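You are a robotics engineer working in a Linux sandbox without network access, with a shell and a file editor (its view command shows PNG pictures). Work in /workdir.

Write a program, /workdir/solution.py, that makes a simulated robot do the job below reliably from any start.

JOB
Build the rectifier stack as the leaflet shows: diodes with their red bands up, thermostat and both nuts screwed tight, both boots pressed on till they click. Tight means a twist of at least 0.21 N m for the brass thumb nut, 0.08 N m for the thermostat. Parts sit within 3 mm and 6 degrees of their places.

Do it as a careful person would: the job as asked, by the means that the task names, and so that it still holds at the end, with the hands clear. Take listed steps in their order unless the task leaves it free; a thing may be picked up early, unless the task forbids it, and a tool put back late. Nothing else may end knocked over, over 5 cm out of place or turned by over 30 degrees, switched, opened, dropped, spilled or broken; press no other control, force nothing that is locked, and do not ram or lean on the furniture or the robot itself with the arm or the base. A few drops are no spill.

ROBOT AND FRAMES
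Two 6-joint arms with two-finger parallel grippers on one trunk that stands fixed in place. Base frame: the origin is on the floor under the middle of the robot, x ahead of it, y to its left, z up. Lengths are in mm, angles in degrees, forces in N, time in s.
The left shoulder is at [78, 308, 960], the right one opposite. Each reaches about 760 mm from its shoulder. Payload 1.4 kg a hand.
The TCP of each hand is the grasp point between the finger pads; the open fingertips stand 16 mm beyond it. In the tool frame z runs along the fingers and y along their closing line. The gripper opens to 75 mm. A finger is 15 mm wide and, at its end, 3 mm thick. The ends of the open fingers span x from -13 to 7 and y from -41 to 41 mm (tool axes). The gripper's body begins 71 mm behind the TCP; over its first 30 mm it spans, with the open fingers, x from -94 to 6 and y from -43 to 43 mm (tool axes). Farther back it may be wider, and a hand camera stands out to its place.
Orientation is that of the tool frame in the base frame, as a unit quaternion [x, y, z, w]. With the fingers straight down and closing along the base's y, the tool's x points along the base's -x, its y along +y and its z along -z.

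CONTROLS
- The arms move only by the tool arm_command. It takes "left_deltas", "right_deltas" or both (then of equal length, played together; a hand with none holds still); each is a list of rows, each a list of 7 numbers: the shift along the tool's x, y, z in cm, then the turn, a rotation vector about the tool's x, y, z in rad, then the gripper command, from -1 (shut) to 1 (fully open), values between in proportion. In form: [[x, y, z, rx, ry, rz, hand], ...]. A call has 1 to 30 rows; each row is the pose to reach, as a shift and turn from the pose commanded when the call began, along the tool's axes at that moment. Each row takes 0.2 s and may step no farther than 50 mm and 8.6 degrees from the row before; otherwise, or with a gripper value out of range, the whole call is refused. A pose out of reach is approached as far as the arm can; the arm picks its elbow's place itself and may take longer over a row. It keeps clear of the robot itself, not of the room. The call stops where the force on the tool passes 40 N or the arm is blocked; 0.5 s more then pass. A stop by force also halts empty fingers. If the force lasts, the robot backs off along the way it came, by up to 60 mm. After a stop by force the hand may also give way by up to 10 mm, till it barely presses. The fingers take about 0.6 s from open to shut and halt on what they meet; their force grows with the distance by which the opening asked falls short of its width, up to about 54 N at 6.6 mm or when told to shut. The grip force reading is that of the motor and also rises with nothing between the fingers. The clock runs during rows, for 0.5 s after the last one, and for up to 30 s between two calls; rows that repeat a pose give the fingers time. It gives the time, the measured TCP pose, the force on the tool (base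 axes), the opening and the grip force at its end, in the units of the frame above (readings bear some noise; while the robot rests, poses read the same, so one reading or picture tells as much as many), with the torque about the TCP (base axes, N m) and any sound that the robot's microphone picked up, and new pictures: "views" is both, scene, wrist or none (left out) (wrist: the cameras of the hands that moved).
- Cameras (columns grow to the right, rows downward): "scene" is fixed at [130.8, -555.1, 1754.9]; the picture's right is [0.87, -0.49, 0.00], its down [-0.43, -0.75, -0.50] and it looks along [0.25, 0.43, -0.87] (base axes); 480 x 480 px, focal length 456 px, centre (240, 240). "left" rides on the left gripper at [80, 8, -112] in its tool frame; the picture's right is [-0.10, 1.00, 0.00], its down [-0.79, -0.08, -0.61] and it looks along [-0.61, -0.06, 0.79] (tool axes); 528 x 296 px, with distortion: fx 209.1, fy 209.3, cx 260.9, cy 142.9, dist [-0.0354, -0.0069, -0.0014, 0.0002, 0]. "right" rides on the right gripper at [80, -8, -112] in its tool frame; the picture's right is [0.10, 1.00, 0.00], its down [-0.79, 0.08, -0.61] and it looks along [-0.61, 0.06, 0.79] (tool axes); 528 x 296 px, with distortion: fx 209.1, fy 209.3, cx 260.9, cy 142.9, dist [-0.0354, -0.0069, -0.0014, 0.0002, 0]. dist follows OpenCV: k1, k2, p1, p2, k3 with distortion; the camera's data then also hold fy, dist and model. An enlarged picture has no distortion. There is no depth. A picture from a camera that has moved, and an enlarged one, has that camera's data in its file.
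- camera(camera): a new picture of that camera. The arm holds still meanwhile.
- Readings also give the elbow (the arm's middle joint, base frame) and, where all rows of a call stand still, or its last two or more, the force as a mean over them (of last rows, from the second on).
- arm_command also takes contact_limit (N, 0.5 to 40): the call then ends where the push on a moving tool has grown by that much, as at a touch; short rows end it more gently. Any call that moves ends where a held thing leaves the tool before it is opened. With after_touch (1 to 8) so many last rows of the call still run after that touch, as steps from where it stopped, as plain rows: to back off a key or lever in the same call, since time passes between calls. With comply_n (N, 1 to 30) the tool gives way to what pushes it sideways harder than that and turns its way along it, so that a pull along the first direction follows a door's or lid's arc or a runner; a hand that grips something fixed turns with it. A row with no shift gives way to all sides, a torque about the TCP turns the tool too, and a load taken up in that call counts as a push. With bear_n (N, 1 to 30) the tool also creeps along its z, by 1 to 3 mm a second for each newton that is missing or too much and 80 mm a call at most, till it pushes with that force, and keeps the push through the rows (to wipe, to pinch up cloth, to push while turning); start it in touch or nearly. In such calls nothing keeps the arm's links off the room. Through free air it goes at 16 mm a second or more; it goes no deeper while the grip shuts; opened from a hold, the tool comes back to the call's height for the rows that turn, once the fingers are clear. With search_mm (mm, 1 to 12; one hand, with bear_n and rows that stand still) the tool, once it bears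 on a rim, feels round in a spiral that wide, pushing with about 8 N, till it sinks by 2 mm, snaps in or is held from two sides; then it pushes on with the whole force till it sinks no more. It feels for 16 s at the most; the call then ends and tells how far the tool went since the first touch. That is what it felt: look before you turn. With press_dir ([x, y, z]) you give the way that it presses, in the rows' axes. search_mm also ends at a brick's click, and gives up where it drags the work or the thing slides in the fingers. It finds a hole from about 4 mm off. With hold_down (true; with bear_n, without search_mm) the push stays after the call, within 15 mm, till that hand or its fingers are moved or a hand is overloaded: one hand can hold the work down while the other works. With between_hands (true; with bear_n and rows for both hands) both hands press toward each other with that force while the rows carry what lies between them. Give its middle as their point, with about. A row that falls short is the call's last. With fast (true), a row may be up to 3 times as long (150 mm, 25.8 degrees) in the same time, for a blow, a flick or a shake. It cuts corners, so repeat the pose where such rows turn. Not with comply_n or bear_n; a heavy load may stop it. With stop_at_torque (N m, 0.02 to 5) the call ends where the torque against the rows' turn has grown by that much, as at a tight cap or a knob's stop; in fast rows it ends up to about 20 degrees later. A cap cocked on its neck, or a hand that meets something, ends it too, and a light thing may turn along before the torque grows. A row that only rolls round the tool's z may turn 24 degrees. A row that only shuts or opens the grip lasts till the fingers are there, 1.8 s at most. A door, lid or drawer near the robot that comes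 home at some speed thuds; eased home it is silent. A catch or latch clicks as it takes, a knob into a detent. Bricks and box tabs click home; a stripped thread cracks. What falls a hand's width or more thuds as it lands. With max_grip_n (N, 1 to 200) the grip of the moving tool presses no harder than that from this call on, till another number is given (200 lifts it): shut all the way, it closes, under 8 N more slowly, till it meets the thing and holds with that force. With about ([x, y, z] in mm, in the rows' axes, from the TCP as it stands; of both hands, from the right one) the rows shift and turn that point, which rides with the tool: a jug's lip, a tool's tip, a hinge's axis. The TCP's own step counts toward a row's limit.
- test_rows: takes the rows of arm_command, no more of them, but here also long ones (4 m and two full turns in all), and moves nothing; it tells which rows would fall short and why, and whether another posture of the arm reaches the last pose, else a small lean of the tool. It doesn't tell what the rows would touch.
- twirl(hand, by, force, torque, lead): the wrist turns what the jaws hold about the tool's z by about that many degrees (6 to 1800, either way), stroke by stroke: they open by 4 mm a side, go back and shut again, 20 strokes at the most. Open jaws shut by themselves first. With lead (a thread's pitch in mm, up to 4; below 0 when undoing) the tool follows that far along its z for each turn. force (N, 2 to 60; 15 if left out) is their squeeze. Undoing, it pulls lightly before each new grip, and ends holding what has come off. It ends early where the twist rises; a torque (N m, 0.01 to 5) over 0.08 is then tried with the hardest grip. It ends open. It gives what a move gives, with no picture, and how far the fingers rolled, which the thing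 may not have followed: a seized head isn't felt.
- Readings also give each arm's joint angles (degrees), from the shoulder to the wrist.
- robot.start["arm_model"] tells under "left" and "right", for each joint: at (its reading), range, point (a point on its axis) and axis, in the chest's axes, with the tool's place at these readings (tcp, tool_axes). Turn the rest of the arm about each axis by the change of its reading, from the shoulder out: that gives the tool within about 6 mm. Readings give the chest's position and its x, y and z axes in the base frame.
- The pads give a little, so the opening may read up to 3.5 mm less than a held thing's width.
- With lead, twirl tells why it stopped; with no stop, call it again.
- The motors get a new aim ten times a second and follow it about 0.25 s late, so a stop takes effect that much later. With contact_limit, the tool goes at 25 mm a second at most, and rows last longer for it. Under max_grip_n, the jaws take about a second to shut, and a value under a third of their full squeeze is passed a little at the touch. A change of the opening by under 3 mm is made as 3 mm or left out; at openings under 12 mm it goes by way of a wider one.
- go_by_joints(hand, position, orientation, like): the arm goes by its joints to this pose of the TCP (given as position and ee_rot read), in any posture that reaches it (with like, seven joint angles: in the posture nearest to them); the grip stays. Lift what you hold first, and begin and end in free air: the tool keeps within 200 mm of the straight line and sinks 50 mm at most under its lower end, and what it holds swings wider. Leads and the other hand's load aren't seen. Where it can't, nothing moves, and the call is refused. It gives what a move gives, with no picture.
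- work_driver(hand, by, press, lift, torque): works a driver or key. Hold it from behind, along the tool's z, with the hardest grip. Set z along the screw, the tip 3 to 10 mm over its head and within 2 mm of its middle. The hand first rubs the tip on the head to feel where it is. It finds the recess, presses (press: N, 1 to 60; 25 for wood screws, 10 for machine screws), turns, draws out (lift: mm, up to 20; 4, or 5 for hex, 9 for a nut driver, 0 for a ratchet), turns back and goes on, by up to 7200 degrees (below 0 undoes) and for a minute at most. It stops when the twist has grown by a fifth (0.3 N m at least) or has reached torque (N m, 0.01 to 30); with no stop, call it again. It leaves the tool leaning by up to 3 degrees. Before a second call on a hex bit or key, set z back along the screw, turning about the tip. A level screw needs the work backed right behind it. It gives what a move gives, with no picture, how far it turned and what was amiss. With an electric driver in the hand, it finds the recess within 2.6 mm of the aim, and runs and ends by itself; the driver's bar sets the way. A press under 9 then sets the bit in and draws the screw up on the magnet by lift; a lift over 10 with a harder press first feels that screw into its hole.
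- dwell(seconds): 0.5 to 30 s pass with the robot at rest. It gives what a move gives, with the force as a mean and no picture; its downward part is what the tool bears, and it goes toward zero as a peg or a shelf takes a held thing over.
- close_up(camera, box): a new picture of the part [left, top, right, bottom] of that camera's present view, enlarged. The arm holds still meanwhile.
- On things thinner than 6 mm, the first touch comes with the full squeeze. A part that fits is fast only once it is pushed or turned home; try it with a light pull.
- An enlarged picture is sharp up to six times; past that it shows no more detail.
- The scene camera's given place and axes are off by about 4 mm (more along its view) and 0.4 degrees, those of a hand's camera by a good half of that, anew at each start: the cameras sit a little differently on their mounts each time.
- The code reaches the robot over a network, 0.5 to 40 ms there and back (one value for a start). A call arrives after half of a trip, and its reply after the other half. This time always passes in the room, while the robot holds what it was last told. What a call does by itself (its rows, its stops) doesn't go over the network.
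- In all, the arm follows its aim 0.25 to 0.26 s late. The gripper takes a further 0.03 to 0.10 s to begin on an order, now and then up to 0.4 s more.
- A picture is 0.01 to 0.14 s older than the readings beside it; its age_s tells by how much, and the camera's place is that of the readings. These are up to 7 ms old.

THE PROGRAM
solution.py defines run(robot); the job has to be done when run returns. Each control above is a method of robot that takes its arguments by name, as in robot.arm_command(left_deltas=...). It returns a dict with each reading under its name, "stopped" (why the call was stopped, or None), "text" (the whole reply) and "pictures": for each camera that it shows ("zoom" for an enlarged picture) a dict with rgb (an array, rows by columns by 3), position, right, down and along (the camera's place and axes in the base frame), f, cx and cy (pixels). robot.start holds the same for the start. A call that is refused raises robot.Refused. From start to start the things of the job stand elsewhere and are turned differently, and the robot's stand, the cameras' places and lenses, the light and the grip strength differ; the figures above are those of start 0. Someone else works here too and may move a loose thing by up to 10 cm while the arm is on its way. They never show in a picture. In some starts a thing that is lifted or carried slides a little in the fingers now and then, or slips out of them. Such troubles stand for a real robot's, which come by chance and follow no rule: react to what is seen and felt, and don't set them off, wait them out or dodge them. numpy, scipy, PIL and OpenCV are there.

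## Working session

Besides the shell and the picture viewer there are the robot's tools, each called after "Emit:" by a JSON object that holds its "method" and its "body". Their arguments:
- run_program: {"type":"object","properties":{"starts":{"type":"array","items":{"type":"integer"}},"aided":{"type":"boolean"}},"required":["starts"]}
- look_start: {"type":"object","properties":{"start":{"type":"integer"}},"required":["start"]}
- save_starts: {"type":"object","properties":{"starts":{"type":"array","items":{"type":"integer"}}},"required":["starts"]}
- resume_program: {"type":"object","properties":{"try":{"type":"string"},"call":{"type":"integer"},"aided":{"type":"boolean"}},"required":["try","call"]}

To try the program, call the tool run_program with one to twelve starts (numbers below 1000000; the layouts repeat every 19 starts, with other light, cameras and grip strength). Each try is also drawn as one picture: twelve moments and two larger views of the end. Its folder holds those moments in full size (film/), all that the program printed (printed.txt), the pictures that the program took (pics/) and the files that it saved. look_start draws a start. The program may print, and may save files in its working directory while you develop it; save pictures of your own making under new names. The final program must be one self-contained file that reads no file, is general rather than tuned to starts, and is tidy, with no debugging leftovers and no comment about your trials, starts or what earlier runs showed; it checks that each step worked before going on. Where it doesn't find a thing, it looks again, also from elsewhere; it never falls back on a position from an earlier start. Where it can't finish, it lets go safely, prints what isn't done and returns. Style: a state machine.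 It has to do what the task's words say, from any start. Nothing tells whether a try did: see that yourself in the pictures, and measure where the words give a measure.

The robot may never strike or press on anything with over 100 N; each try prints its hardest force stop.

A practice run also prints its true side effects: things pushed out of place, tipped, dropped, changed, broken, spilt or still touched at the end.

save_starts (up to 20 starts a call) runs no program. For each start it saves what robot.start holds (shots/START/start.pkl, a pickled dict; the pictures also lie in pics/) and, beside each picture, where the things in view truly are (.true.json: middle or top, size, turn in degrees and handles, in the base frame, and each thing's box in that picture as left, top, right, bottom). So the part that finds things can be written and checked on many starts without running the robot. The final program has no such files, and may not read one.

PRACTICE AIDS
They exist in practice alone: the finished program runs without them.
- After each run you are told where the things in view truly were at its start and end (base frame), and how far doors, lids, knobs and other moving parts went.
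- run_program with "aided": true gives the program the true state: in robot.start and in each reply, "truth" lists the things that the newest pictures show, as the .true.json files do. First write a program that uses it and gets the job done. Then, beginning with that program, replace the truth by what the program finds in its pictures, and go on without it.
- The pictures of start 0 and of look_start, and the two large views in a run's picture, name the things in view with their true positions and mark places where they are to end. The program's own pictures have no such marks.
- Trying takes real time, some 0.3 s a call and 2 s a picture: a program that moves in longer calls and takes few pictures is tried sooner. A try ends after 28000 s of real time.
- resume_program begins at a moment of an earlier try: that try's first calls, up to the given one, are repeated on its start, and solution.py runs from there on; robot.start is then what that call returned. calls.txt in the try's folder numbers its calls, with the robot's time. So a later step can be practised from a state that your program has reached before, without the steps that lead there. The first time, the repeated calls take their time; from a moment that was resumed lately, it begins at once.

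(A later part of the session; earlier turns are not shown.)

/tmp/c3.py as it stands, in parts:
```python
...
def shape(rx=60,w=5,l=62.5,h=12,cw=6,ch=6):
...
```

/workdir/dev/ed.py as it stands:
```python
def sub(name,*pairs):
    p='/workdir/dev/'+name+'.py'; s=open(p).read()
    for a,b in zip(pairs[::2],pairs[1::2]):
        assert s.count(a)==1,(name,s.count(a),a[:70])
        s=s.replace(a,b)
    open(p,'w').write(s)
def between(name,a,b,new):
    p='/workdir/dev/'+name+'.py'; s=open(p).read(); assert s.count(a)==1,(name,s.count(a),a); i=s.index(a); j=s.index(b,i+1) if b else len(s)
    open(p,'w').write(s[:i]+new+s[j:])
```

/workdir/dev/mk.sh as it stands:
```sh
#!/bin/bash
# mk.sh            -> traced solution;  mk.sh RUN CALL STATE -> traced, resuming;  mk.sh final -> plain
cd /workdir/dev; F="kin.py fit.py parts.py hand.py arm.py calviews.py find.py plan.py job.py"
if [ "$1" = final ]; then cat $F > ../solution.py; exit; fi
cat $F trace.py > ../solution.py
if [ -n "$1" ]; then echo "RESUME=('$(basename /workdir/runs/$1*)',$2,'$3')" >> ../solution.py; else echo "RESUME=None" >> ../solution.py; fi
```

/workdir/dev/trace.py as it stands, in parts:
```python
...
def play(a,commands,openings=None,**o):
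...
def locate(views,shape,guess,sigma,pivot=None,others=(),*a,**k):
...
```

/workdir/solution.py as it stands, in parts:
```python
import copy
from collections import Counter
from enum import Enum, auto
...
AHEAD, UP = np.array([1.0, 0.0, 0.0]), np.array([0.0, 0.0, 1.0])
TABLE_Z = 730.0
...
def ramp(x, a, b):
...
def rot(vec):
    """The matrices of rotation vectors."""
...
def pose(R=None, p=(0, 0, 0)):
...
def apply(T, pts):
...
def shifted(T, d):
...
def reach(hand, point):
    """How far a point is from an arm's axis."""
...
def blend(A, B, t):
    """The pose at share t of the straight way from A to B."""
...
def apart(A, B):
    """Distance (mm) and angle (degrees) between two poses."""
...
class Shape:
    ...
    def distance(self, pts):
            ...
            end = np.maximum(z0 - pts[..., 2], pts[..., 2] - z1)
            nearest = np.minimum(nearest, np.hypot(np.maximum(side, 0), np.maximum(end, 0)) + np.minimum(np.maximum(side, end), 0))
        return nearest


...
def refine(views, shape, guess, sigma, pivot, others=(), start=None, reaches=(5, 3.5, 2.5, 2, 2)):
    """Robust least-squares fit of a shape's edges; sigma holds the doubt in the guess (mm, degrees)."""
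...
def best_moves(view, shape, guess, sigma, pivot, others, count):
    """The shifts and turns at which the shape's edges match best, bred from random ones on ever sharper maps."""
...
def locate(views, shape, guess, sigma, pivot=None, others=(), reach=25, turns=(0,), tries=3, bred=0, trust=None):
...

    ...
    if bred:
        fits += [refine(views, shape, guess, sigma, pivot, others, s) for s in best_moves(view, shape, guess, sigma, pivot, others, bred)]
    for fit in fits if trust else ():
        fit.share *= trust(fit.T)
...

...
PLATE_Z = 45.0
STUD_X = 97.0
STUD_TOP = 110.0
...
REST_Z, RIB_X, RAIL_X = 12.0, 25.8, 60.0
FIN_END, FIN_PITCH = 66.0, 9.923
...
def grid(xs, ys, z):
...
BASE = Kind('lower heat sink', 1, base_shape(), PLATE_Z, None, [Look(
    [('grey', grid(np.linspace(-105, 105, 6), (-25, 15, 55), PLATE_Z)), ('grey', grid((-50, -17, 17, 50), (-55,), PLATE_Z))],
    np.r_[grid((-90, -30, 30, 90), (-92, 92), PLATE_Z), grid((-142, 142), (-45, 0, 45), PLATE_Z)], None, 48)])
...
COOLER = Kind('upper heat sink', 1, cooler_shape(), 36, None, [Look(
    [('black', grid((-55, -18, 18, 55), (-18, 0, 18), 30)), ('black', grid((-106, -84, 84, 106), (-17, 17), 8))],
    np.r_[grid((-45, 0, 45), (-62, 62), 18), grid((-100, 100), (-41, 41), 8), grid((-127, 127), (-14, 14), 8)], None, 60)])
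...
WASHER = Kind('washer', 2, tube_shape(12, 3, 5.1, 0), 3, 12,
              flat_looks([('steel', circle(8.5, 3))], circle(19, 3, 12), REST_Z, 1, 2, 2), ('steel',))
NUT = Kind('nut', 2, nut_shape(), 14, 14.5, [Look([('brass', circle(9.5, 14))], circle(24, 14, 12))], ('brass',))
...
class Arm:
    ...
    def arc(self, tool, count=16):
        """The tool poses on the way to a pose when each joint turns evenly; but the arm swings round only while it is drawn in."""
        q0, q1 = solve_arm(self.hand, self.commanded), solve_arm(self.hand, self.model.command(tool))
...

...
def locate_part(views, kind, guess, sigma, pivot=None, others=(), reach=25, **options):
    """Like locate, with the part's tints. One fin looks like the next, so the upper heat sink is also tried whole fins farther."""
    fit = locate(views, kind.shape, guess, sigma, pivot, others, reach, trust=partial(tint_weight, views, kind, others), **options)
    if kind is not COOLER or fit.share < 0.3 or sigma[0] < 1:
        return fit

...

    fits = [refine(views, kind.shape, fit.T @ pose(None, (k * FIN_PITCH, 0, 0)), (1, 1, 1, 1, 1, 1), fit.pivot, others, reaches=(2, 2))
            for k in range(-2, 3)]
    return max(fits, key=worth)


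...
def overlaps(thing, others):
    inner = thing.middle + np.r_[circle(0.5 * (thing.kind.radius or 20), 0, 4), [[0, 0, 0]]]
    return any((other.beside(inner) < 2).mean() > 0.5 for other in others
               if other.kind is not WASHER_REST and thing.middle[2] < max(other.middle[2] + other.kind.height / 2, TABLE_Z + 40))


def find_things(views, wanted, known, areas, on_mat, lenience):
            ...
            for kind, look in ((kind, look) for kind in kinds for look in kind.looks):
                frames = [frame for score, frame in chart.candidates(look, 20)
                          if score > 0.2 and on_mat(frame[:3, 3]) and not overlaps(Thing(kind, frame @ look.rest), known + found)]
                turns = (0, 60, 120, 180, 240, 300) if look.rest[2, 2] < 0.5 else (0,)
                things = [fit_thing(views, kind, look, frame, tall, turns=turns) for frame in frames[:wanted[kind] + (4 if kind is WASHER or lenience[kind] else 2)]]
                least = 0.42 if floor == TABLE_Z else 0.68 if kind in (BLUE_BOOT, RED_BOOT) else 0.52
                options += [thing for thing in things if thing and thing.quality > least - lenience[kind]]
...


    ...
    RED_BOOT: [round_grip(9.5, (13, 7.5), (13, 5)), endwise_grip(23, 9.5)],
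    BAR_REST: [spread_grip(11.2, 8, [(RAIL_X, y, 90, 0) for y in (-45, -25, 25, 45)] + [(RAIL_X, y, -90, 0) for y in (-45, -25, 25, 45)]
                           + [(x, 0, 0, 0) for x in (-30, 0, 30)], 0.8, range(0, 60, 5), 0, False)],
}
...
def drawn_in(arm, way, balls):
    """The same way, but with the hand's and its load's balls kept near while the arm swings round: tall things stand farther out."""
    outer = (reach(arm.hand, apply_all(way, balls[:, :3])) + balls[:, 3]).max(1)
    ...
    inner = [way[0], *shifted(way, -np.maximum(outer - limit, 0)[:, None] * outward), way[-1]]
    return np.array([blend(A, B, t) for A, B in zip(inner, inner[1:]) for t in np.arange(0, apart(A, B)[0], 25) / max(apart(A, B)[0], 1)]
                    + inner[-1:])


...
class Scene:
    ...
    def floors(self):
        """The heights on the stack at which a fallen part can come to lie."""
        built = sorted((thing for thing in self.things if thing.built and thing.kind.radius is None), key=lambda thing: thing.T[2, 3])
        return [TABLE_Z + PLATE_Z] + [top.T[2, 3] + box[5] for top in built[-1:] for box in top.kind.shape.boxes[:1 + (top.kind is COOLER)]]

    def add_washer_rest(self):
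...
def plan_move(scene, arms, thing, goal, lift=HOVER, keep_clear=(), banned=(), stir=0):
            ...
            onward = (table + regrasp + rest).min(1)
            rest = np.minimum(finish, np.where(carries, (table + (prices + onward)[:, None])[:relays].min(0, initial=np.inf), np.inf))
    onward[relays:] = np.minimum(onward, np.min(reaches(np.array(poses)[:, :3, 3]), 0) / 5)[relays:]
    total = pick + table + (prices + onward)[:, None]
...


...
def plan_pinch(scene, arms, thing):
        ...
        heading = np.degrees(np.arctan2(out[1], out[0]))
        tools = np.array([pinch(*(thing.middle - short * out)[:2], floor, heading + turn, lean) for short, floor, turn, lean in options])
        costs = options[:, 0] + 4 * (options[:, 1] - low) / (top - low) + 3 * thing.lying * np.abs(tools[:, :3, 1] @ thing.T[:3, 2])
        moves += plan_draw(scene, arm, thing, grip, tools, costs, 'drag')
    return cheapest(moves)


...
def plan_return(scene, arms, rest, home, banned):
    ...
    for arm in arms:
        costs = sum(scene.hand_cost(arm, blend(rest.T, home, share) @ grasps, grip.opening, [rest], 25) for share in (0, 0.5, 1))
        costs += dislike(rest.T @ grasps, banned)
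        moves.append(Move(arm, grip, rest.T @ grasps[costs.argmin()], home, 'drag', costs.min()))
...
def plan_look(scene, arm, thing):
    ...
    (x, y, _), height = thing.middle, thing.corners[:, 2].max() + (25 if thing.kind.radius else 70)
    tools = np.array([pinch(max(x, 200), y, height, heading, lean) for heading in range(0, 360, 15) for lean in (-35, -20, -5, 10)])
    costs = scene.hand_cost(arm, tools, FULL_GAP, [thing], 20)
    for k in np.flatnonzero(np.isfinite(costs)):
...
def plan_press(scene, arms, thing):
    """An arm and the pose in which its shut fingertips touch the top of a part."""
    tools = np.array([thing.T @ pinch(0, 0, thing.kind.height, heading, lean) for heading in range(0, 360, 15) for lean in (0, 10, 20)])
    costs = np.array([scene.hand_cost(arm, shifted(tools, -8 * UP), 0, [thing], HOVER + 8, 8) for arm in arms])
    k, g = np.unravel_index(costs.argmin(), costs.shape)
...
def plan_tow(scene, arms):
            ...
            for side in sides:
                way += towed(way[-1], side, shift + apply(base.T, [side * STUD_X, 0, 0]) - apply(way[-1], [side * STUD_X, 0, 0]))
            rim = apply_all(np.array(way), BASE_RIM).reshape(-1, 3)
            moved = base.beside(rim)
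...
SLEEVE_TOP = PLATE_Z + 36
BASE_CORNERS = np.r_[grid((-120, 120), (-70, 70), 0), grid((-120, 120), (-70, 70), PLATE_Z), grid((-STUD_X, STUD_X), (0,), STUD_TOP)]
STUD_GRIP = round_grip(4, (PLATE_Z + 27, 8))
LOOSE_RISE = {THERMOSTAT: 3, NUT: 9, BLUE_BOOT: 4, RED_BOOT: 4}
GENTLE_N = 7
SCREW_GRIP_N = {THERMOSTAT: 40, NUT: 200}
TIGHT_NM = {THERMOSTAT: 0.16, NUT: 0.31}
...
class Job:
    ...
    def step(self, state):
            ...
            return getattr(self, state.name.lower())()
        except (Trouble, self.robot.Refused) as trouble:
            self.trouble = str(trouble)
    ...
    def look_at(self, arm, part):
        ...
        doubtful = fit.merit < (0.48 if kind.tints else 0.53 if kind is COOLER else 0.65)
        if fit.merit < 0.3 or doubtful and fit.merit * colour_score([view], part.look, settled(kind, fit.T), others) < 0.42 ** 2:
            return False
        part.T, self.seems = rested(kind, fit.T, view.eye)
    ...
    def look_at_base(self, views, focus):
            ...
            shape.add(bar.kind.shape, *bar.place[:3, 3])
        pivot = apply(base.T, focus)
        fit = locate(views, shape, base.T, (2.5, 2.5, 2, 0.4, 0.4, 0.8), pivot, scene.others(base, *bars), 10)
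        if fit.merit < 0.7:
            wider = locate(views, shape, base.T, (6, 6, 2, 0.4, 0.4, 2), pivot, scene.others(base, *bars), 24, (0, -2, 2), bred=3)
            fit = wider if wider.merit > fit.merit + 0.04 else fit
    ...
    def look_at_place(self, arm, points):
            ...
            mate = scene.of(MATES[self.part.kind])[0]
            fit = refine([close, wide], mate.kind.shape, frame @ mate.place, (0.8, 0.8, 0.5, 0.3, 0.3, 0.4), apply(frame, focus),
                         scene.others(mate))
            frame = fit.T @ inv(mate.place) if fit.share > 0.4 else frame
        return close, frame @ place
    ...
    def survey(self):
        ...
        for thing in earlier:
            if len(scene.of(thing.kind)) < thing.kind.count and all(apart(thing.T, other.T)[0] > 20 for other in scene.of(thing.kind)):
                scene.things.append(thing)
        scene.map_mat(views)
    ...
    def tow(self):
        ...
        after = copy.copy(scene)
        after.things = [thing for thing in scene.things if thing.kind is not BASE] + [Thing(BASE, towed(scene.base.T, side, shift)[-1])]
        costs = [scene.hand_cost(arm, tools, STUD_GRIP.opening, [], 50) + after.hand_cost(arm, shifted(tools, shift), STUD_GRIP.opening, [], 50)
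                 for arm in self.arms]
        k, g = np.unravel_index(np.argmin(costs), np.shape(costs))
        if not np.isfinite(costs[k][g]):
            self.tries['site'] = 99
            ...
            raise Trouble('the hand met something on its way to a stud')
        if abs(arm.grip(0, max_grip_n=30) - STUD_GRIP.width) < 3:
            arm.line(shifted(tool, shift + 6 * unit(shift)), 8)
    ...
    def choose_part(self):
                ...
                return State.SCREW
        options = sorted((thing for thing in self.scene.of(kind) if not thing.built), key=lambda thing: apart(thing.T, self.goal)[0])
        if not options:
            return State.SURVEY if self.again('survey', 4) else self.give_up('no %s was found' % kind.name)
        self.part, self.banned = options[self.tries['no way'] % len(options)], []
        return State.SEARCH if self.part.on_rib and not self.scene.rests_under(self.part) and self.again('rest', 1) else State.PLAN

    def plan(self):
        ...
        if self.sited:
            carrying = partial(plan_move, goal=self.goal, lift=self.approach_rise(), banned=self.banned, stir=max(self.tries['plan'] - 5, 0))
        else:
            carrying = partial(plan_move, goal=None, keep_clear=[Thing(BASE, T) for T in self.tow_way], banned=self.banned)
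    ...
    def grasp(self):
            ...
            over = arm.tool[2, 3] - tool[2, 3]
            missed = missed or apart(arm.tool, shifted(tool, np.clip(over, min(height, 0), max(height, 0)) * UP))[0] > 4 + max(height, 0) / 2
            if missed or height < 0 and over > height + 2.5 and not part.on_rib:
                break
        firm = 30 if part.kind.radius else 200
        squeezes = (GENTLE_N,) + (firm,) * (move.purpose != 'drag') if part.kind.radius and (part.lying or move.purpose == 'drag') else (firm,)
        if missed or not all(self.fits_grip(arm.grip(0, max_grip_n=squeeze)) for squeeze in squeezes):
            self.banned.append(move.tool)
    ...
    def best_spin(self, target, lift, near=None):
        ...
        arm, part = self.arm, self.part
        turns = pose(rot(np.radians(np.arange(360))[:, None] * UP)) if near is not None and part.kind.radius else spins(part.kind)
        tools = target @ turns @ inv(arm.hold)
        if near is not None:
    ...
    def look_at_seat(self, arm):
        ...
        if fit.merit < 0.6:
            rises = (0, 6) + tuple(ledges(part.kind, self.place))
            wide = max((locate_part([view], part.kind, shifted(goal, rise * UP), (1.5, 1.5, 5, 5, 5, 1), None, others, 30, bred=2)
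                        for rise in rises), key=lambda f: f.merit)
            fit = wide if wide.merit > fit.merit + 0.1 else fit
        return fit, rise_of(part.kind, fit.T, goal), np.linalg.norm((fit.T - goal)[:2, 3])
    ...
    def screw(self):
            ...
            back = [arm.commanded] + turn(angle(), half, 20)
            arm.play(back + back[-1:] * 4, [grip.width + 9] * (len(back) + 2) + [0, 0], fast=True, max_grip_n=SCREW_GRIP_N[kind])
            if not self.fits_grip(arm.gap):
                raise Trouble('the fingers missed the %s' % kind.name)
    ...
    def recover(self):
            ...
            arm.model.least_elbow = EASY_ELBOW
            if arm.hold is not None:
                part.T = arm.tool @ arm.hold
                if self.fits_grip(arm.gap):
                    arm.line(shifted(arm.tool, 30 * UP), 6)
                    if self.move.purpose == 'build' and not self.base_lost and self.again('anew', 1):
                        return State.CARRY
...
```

```bash
cd /workdir/dev; mkdir -p /tmp/pre_tidy; cp *.py /tmp/pre_tidy/; python3 - <<'E'
exec(open('ed.py').read())
sub('kin','import copy\n','''"""Builds the rectifier stack with two arms, as a state machine (class Job, at the end).

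The hand cameras find each part by its colours and fit a model of its edges. The arms are calibrated on the lower
heat sink, which is then towed within easy reach. Each part is grasped, looked at in the hand, set on its place
and looked at again before the next one follows. Lengths are in mm; a pose is a 4 x 4 matrix.
"""
import copy
''')
sub('fit','''            nearest = np.minimum(nearest, np.hypot(np.maximum(side, 0), np.maximum(end, 0)) + np.minimum(np.maximum(side, end), 0))
''','''            outside, inside = np.hypot(np.maximum(side, 0), np.maximum(end, 0)), np.minimum(np.maximum(side, end), 0)
            nearest = np.minimum(nearest, outside + inside)
''','''        fits += [refine(views, shape, guess, sigma, pivot, others, s) for s in best_moves(view, shape, guess, sigma, pivot, others, bred)]
''','''        starts = best_moves(view, shape, guess, sigma, pivot, others, bred)
        fits += [refine(views, shape, guess, sigma, pivot, others, s) for s in starts]
''')
sub('arm','''"""The tool poses on the way to a pose when each joint turns evenly; but the arm swings round only while it is drawn in."""''',
'''"""The tool poses on the way to a pose: each joint turns evenly, but the arm swings round only while drawn in."""''')
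sub('find','''    """Like locate, with the part's tints. One fin looks like the next, so the upper heat sink is also tried whole fins farther."""
    fit = locate(views, kind.shape, guess, sigma, pivot, others, reach, trust=partial(tint_weight, views, kind, others), **options)
''','''    """Like locate, with the part's tints. As one fin looks like the next, the heat sink is also tried whole fins farther."""
    trust = partial(tint_weight, views, kind, others)
    fit = locate(views, kind.shape, guess, sigma, pivot, others, reach, trust=trust, **options)
''','''    fits = [refine(views, kind.shape, fit.T @ pose(None, (k * FIN_PITCH, 0, 0)), (1, 1, 1, 1, 1, 1), fit.pivot, others, reaches=(2, 2))
            for k in range(-2, 3)]
    return max(fits, key=worth)
''','''    guesses = [fit.T @ pose(None, (k * FIN_PITCH, 0, 0)) for k in range(-2, 3)]
    return max((refine(views, kind.shape, T, (1,) * 6, fit.pivot, others, reaches=(2, 2)) for T in guesses), key=worth)
''','''    return any((other.beside(inner) < 2).mean() > 0.5 for other in others
               if other.kind is not WASHER_REST and thing.middle[2] < max(other.middle[2] + other.kind.height / 2, TABLE_Z + 40))
''','''    return any((other.beside(inner) < 2).mean() > 0.5 for other in others if other.kind is not WASHER_REST
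               and thing.middle[2] < max(other.middle[2] + other.kind.height / 2, TABLE_Z + 40))
''','''                frames = [frame for score, frame in chart.candidates(look, 20)
                          if score > 0.2 and on_mat(frame[:3, 3]) and not overlaps(Thing(kind, frame @ look.rest), known + found)]
''','''                frames = [frame for score, frame in chart.candidates(look, 20) if score > 0.2 and on_mat(frame[:3, 3])
                          and not overlaps(Thing(kind, frame @ look.rest), known + found)]
''','''                things = [fit_thing(views, kind, look, frame, tall, turns=turns) for frame in frames[:wanted[kind] + (4 if kind is WASHER or lenience[kind] else 2)]]
''','''                count = wanted[kind] + (4 if kind is WASHER or lenience[kind] else 2)
                things = [fit_thing(views, kind, look, frame, tall, turns=turns) for frame in frames[:count]]
''')
sub('plan','''    BAR_REST: [spread_grip(11.2, 8, [(RAIL_X, y, 90, 0) for y in (-45, -25, 25, 45)] + [(RAIL_X, y, -90, 0) for y in (-45, -25, 25, 45)]
''','''    BAR_REST: [spread_grip(11.2, 8, [(RAIL_X, y, heading, 0) for heading in (90, -90) for y in (-45, -25, 25, 45)]
''','''    """The same way, but with the hand's and its load's balls kept near while the arm swings round: tall things stand farther out."""''',
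'''    """The same way, with the hand and its load kept near while the arm swings round: tall things stand farther out."""''',
'''    return np.array([blend(A, B, t) for A, B in zip(inner, inner[1:]) for t in np.arange(0, apart(A, B)[0], 25) / max(apart(A, B)[0], 1)]
                    + inner[-1:])
''','''    legs = [(A, B, apart(A, B)[0]) for A, B in zip(inner, inner[1:])]
    return np.array([blend(A, B, t) for A, B, length in legs for t in np.arange(0, length, 25) / max(length, 1)] + inner[-1:])
''','''        built = sorted((thing for thing in self.things if thing.built and thing.kind.radius is None), key=lambda thing: thing.T[2, 3])
        return [TABLE_Z + PLATE_Z] + [top.T[2, 3] + box[5] for top in built[-1:] for box in top.kind.shape.boxes[:1 + (top.kind is COOLER)]]
''','''        layers = [thing for thing in self.things if thing.built and thing.kind.radius is None]
        top = max(layers, key=lambda thing: thing.T[2, 3], default=None)
        boxes = top.kind.shape.boxes[:2 if top.kind is COOLER else 1] if top else []
        return [TABLE_Z + PLATE_Z] + [top.T[2, 3] + box[5] for box in boxes]
''','''        cost[ok] = np.where((rooms[:, 0] > -0.6) & (rooms[:, 1] > 2.5), 0, np.inf) + (lean / easy_lean) ** 2 + 10 * askew[ok] ** 2 \\
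            + 3 * ramp(spare, 16, 0) ** 2 + 0.3 * ramp(spare, 50, 0) + 3 * ramp(rooms[:, 1], 10, 2) ** 2 + 4 * ramp(rooms[:, 2], 5, 0) \\
            + 8 * ramp(rooms[:, 3], 18, 8) + 8 * ramp(rooms[:, 4], 5, -35)
        for other in arm.shunned:
            cost[ok] += 5 * np.exp(-((T - other)[:, :2, 3] ** 2).sum(1) / 1600 - ((T - other)[:, :3, :3] ** 2).sum((1, 2)) / 0.4)
''','''        tip_room, hand_room, low_room, camera_room, edge_room = rooms.T
        posture = (lean / easy_lean) ** 2 + 10 * askew[ok] ** 2 + 3 * ramp(spare, 16, 0) ** 2 + 0.3 * ramp(spare, 50, 0)
        nearness = (3 * ramp(hand_room, 10, 2) ** 2 + 4 * ramp(low_room, 5, 0)
                    + 8 * ramp(camera_room, 18, 8) + 8 * ramp(edge_room, 5, -35))
        cost[ok] = np.where((tip_room > -0.6) & (hand_room > 2.5), posture + nearness, np.inf)
        for other in arm.shunned:
            squares = (T - other) ** 2
            cost[ok] += 5 * np.exp(-squares[:, :2, 3].sum(1) / 1600 - squares[:, :3, :3].sum((1, 2)) / 0.4)
''','''            rest = np.minimum(finish, np.where(carries, (table + (prices + onward)[:, None])[:relays].min(0, initial=np.inf), np.inf))
''','''            relayed = (table + (prices + onward)[:, None])[:relays].min(0, initial=np.inf)
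            rest = np.minimum(finish, np.where(carries, relayed, np.inf))
''','''        tools = np.array([pinch(*(thing.middle - short * out)[:2], floor, heading + turn, lean) for short, floor, turn, lean in options])
        costs = options[:, 0] + 4 * (options[:, 1] - low) / (top - low) + 3 * thing.lying * np.abs(tools[:, :3, 1] @ thing.T[:3, 2])
''','''        tools = np.array([pinch(*(thing.middle - short * out)[:2], floor, heading + turn, lean)
                          for short, floor, turn, lean in options])
        endwise = thing.lying * np.abs(tools[:, :3, 1] @ thing.T[:3, 2])
        costs = options[:, 0] + 4 * (options[:, 1] - low) / (top - low) + 3 * endwise
''','''        costs = sum(scene.hand_cost(arm, blend(rest.T, home, share) @ grasps, grip.opening, [rest], 25) for share in (0, 0.5, 1))
''','''        costs = sum(scene.hand_cost(arm, blend(rest.T, home, t) @ grasps, grip.opening, [rest], 25) for t in (0, 0.5, 1))
''','''    tools = np.array([pinch(max(x, 200), y, height, heading, lean) for heading in range(0, 360, 15) for lean in (-35, -20, -5, 10)])
''','''    tools = np.array([pinch(max(x, 200), y, height, *angles) for angles in product(range(0, 360, 15), (-35, -20, -5, 10))])
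''','''    tools = np.array([thing.T @ pinch(0, 0, thing.kind.height, heading, lean) for heading in range(0, 360, 15) for lean in (0, 10, 20)])
''','''    tools = np.array([thing.T @ pinch(0, 0, thing.kind.height, *angles) for angles in product(range(0, 360, 15), (0, 10, 20))])
''','''                way += towed(way[-1], side, shift + apply(base.T, [side * STUD_X, 0, 0]) - apply(way[-1], [side * STUD_X, 0, 0]))
''','''                stud = [side * STUD_X, 0, 0]
                way += towed(way[-1], side, shift + apply(base.T, stud) - apply(way[-1], stud))
''')
sub('job','''BASE_CORNERS = np.r_[grid((-120, 120), (-70, 70), 0), grid((-120, 120), (-70, 70), PLATE_Z), grid((-STUD_X, STUD_X), (0,), STUD_TOP)]
''','''BASE_CORNERS = np.r_[grid((-120, 120), (-70, 70), 0), grid((-120, 120), (-70, 70), PLATE_Z),
                     grid((-STUD_X, STUD_X), (0,), STUD_TOP)]
''','''        if fit.merit < 0.3 or doubtful and fit.merit * colour_score([view], part.look, settled(kind, fit.T), others) < 0.42 ** 2:
''','''        if fit.merit < 0.3 or doubtful and fit.merit * colour_score([view], part.look, settled(kind, fit.T), others) < 0.176:
''','''        pivot = apply(base.T, focus)
        fit = locate(views, shape, base.T, (2.5, 2.5, 2, 0.4, 0.4, 0.8), pivot, scene.others(base, *bars), 10)
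''','''        pivot, others = apply(base.T, focus), scene.others(base, *bars)
        fit = locate(views, shape, base.T, (2.5, 2.5, 2, 0.4, 0.4, 0.8), pivot, others, 10)
''','pivot, scene.others(base, *bars), 24,','pivot, others, 24,',
'''            fit = refine([close, wide], mate.kind.shape, frame @ mate.place, (0.8, 0.8, 0.5, 0.3, 0.3, 0.4), apply(frame, focus),
                         scene.others(mate))
''','''            fit = refine([close, wide], mate.kind.shape, frame @ mate.place, (0.8, 0.8, 0.5, 0.3, 0.3, 0.4),
                         apply(frame, focus), scene.others(mate))
''','''            if len(scene.of(thing.kind)) < thing.kind.count and all(apart(thing.T, other.T)[0] > 20 for other in scene.of(thing.kind)):
''','''            alike = scene.of(thing.kind)
            if len(alike) < thing.kind.count and all(apart(thing.T, other.T)[0] > 20 for other in alike):
''','''        after.things = [thing for thing in scene.things if thing.kind is not BASE] + [Thing(BASE, towed(scene.base.T, side, shift)[-1])]
        costs = [scene.hand_cost(arm, tools, STUD_GRIP.opening, [], 50) + after.hand_cost(arm, shifted(tools, shift), STUD_GRIP.opening, [], 50)
                 for arm in self.arms]
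''','''        after.things = [thing for thing in scene.things if thing.kind is not BASE]
        after.things.append(Thing(BASE, towed(scene.base.T, side, shift)[-1]))
        costs = [scene.hand_cost(arm, tools, STUD_GRIP.opening, [], 50)
                 + after.hand_cost(arm, shifted(tools, shift), STUD_GRIP.opening, [], 50) for arm in self.arms]
''','''        options = sorted((thing for thing in self.scene.of(kind) if not thing.built), key=lambda thing: apart(thing.T, self.goal)[0])
''','''        options = [thing for thing in self.scene.loose if thing.kind is kind]
        options.sort(key=lambda thing: apart(thing.T, self.goal)[0])
''','''        return State.SEARCH if self.part.on_rib and not self.scene.rests_under(self.part) and self.again('rest', 1) else State.PLAN
''','''        rest_unknown = self.part.on_rib and not self.scene.rests_under(self.part)
        return State.SEARCH if rest_unknown and self.again('rest', 1) else State.PLAN
''','''            carrying = partial(plan_move, goal=self.goal, lift=self.approach_rise(), banned=self.banned, stir=max(self.tries['plan'] - 5, 0))
''','''            stir = max(self.tries['plan'] - 5, 0)
            carrying = partial(plan_move, goal=self.goal, lift=self.approach_rise(), banned=self.banned, stir=stir)
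''','''            missed = missed or apart(arm.tool, shifted(tool, np.clip(over, min(height, 0), max(height, 0)) * UP))[0] > 4 + max(height, 0) / 2
''','''            expected = shifted(tool, np.clip(over, min(height, 0), max(height, 0)) * UP)
            missed = missed or apart(arm.tool, expected)[0] > 4 + max(height, 0) / 2
''','''        firm = 30 if part.kind.radius else 200
        squeezes = (GENTLE_N,) + (firm,) * (move.purpose != 'drag') if part.kind.radius and (part.lying or move.purpose == 'drag') else (firm,)
''','''        if part.kind.radius is None:
            squeezes = [HARDEST_N]
        else:
            squeezes = [GENTLE_N] if move.purpose == 'drag' else [GENTLE_N, FIRM_N] if part.lying else [FIRM_N]
''','GENTLE_N = 7\n','GENTLE_N, FIRM_N, HARDEST_N = 7, 30, 200\n','{THERMOSTAT: 40, NUT: 200}','{THERMOSTAT: 40, NUT: HARDEST_N}','arm.grip(0, max_grip_n=30)','arm.grip(0, max_grip_n=FIRM_N)',
'''        turns = pose(rot(np.radians(np.arange(360))[:, None] * UP)) if near is not None and part.kind.radius else spins(part.kind)
''','''        any_spin = near is not None and part.kind.radius
        turns = pose(rot(np.radians(np.arange(360))[:, None] * UP)) if any_spin else spins(part.kind)
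''','''            rises = (0, 6) + tuple(ledges(part.kind, self.place))
            wide = max((locate_part([view], part.kind, shifted(goal, rise * UP), (1.5, 1.5, 5, 5, 5, 1), None, others, 30, bred=2)
                        for rise in rises), key=lambda f: f.merit)
''','''            guesses = [shifted(goal, rise * UP) for rise in [0, 6] + ledges(part.kind, self.place)]
            wide = max((locate_part([view], part.kind, T, (1.5, 1.5, 5, 5, 5, 1), None, others, 30, bred=2) for T in guesses),
                       key=lambda f: f.merit)
''','''            arm.play(back + back[-1:] * 4, [grip.width + 9] * (len(back) + 2) + [0, 0], fast=True, max_grip_n=SCREW_GRIP_N[kind])
''','''            openings = [grip.width + 9] * (len(back) + 2) + [0, 0]
            arm.play(back + back[-1:] * 4, openings, fast=True, max_grip_n=SCREW_GRIP_N[kind])
''','''        except (Trouble, self.robot.Refused) as trouble:''','''        except (Trouble, self.robot.Refused, ValueError) as trouble:''',
'''            if arm.hold is not None:
                self.let_go(arm, FULL_GAP)
''','''            if arm.hold is not None:
                height = Thing(self.part.kind, arm.tool @ arm.hold).corners[:, 2].min() - TABLE_Z
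                arm.line(shifted(arm.tool, -height * UP), 5, contact_limit=12)
                self.let_go(arm, self.move.grip.opening)
''')
s=open('calviews.py').read(); open('calviews.py','w').write(s)
E
./mk.sh final; python3 - <<'E'
import re
s=open('/workdir/solution.py').read(); compile(s,'s','exec'); L=s.split('\n')
print(len(L),max(map(len,L)))
for i,l in enumerate(L):
    if re.match(r'# -+ ',l): print(i,len(l),repr(L[i-2][:10]),repr(L[i-1]),repr(L[i+1][:10]),repr(L[i+2][:10]),l[-25:])
    if re.match(r'(def|class) ',l) and (L[i-1] or L[i-2]): print('blank?',i,l)
    if not l and i+2<len(L) and not L[i+1] and not L[i+2]: print('3 blank',i)
    if l!=l.rstrip(): print('trail',i)
E
grep -n "#" ../solution.py | grep -v "# ---"; grep -n "rest_places\|BAR_REST" trace.py
```

```text
2988 128
16 75 'from scipy' '' '' 'AHEAD, UP ' ---------------- geometry
89 75 '' '' '' "SIDE = {'l" -------------- kinematics
156 75 '    return' '' '' '' ------------------ shapes
270 75 '' '' '' '' ---------------- pictures
326 77 '' '' '' '' itting shapes to pictures
491 75 '    return' '' '# Each par' '' --------------- the parts
664 75 'LOOSE_KIND' '' '' 'FULL_GAP =' ---------------- the hand
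726 75 '' '' '' '' ------------- calibration
877 75 '    return' '' '' 'SWING_REAC' ------------------ an arm
1084 76 '    return' '' '' 'MAP_LOW, M' ----------- finding parts
1412 75 '    return' '' '' 'HOVER = 38' ------------------ grasps
1521 76 '' '' '' 'ON_RESTS =' --------------- the table
1728 73 '' '' '' '' ---------------- planning
1990 76 '' '' '' '' ----------------- the job
2019 76 '' '' '' 'TRAIL = 26' --------- towing the base
2109 77 '    return' '' '' 'MATES = {D' ------- the state machine
493:# Each part's frame has its origin at the middle of its underside, z up as it is built in.
45:    job.laid=getattr(job,'laid',False); job.scene.rest_places=getattr(job.scene,'rest_places',{})
54:    REST_AT=state is State.PUT_BACK and ([[short(r.T),[round(v) for v in apart(r.T,job.place)]] for r in job.scene.of(BAR_REST)].__repr__())
```

```bash
cd /workdir/dev && cat mk.sh && ./mk.sh && wc -l ../solution.py && python3 -c "import ast;ast.parse(open('/workdir/solution.py').read())" && echo ok
```

```text
#!/bin/bash
# mk.sh            -> traced solution;  mk.sh RUN CALL STATE -> traced, resuming;  mk.sh final -> plain
cd /workdir/dev; F="kin.py fit.py parts.py hand.py arm.py calviews.py find.py plan.py job.py"
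if [ "$1" = final ]; then cat $F > ../solution.py; exit; fi
cat $F trace.py > ../solution.py
if [ -n "$1" ]; then echo "RESUME=('$(basename /workdir/runs/$1*)',$2,'$3')" >> ../solution.py; else echo "RESUME=None" >> ../solution.py; fi
3105 ../solution.py
ok
```

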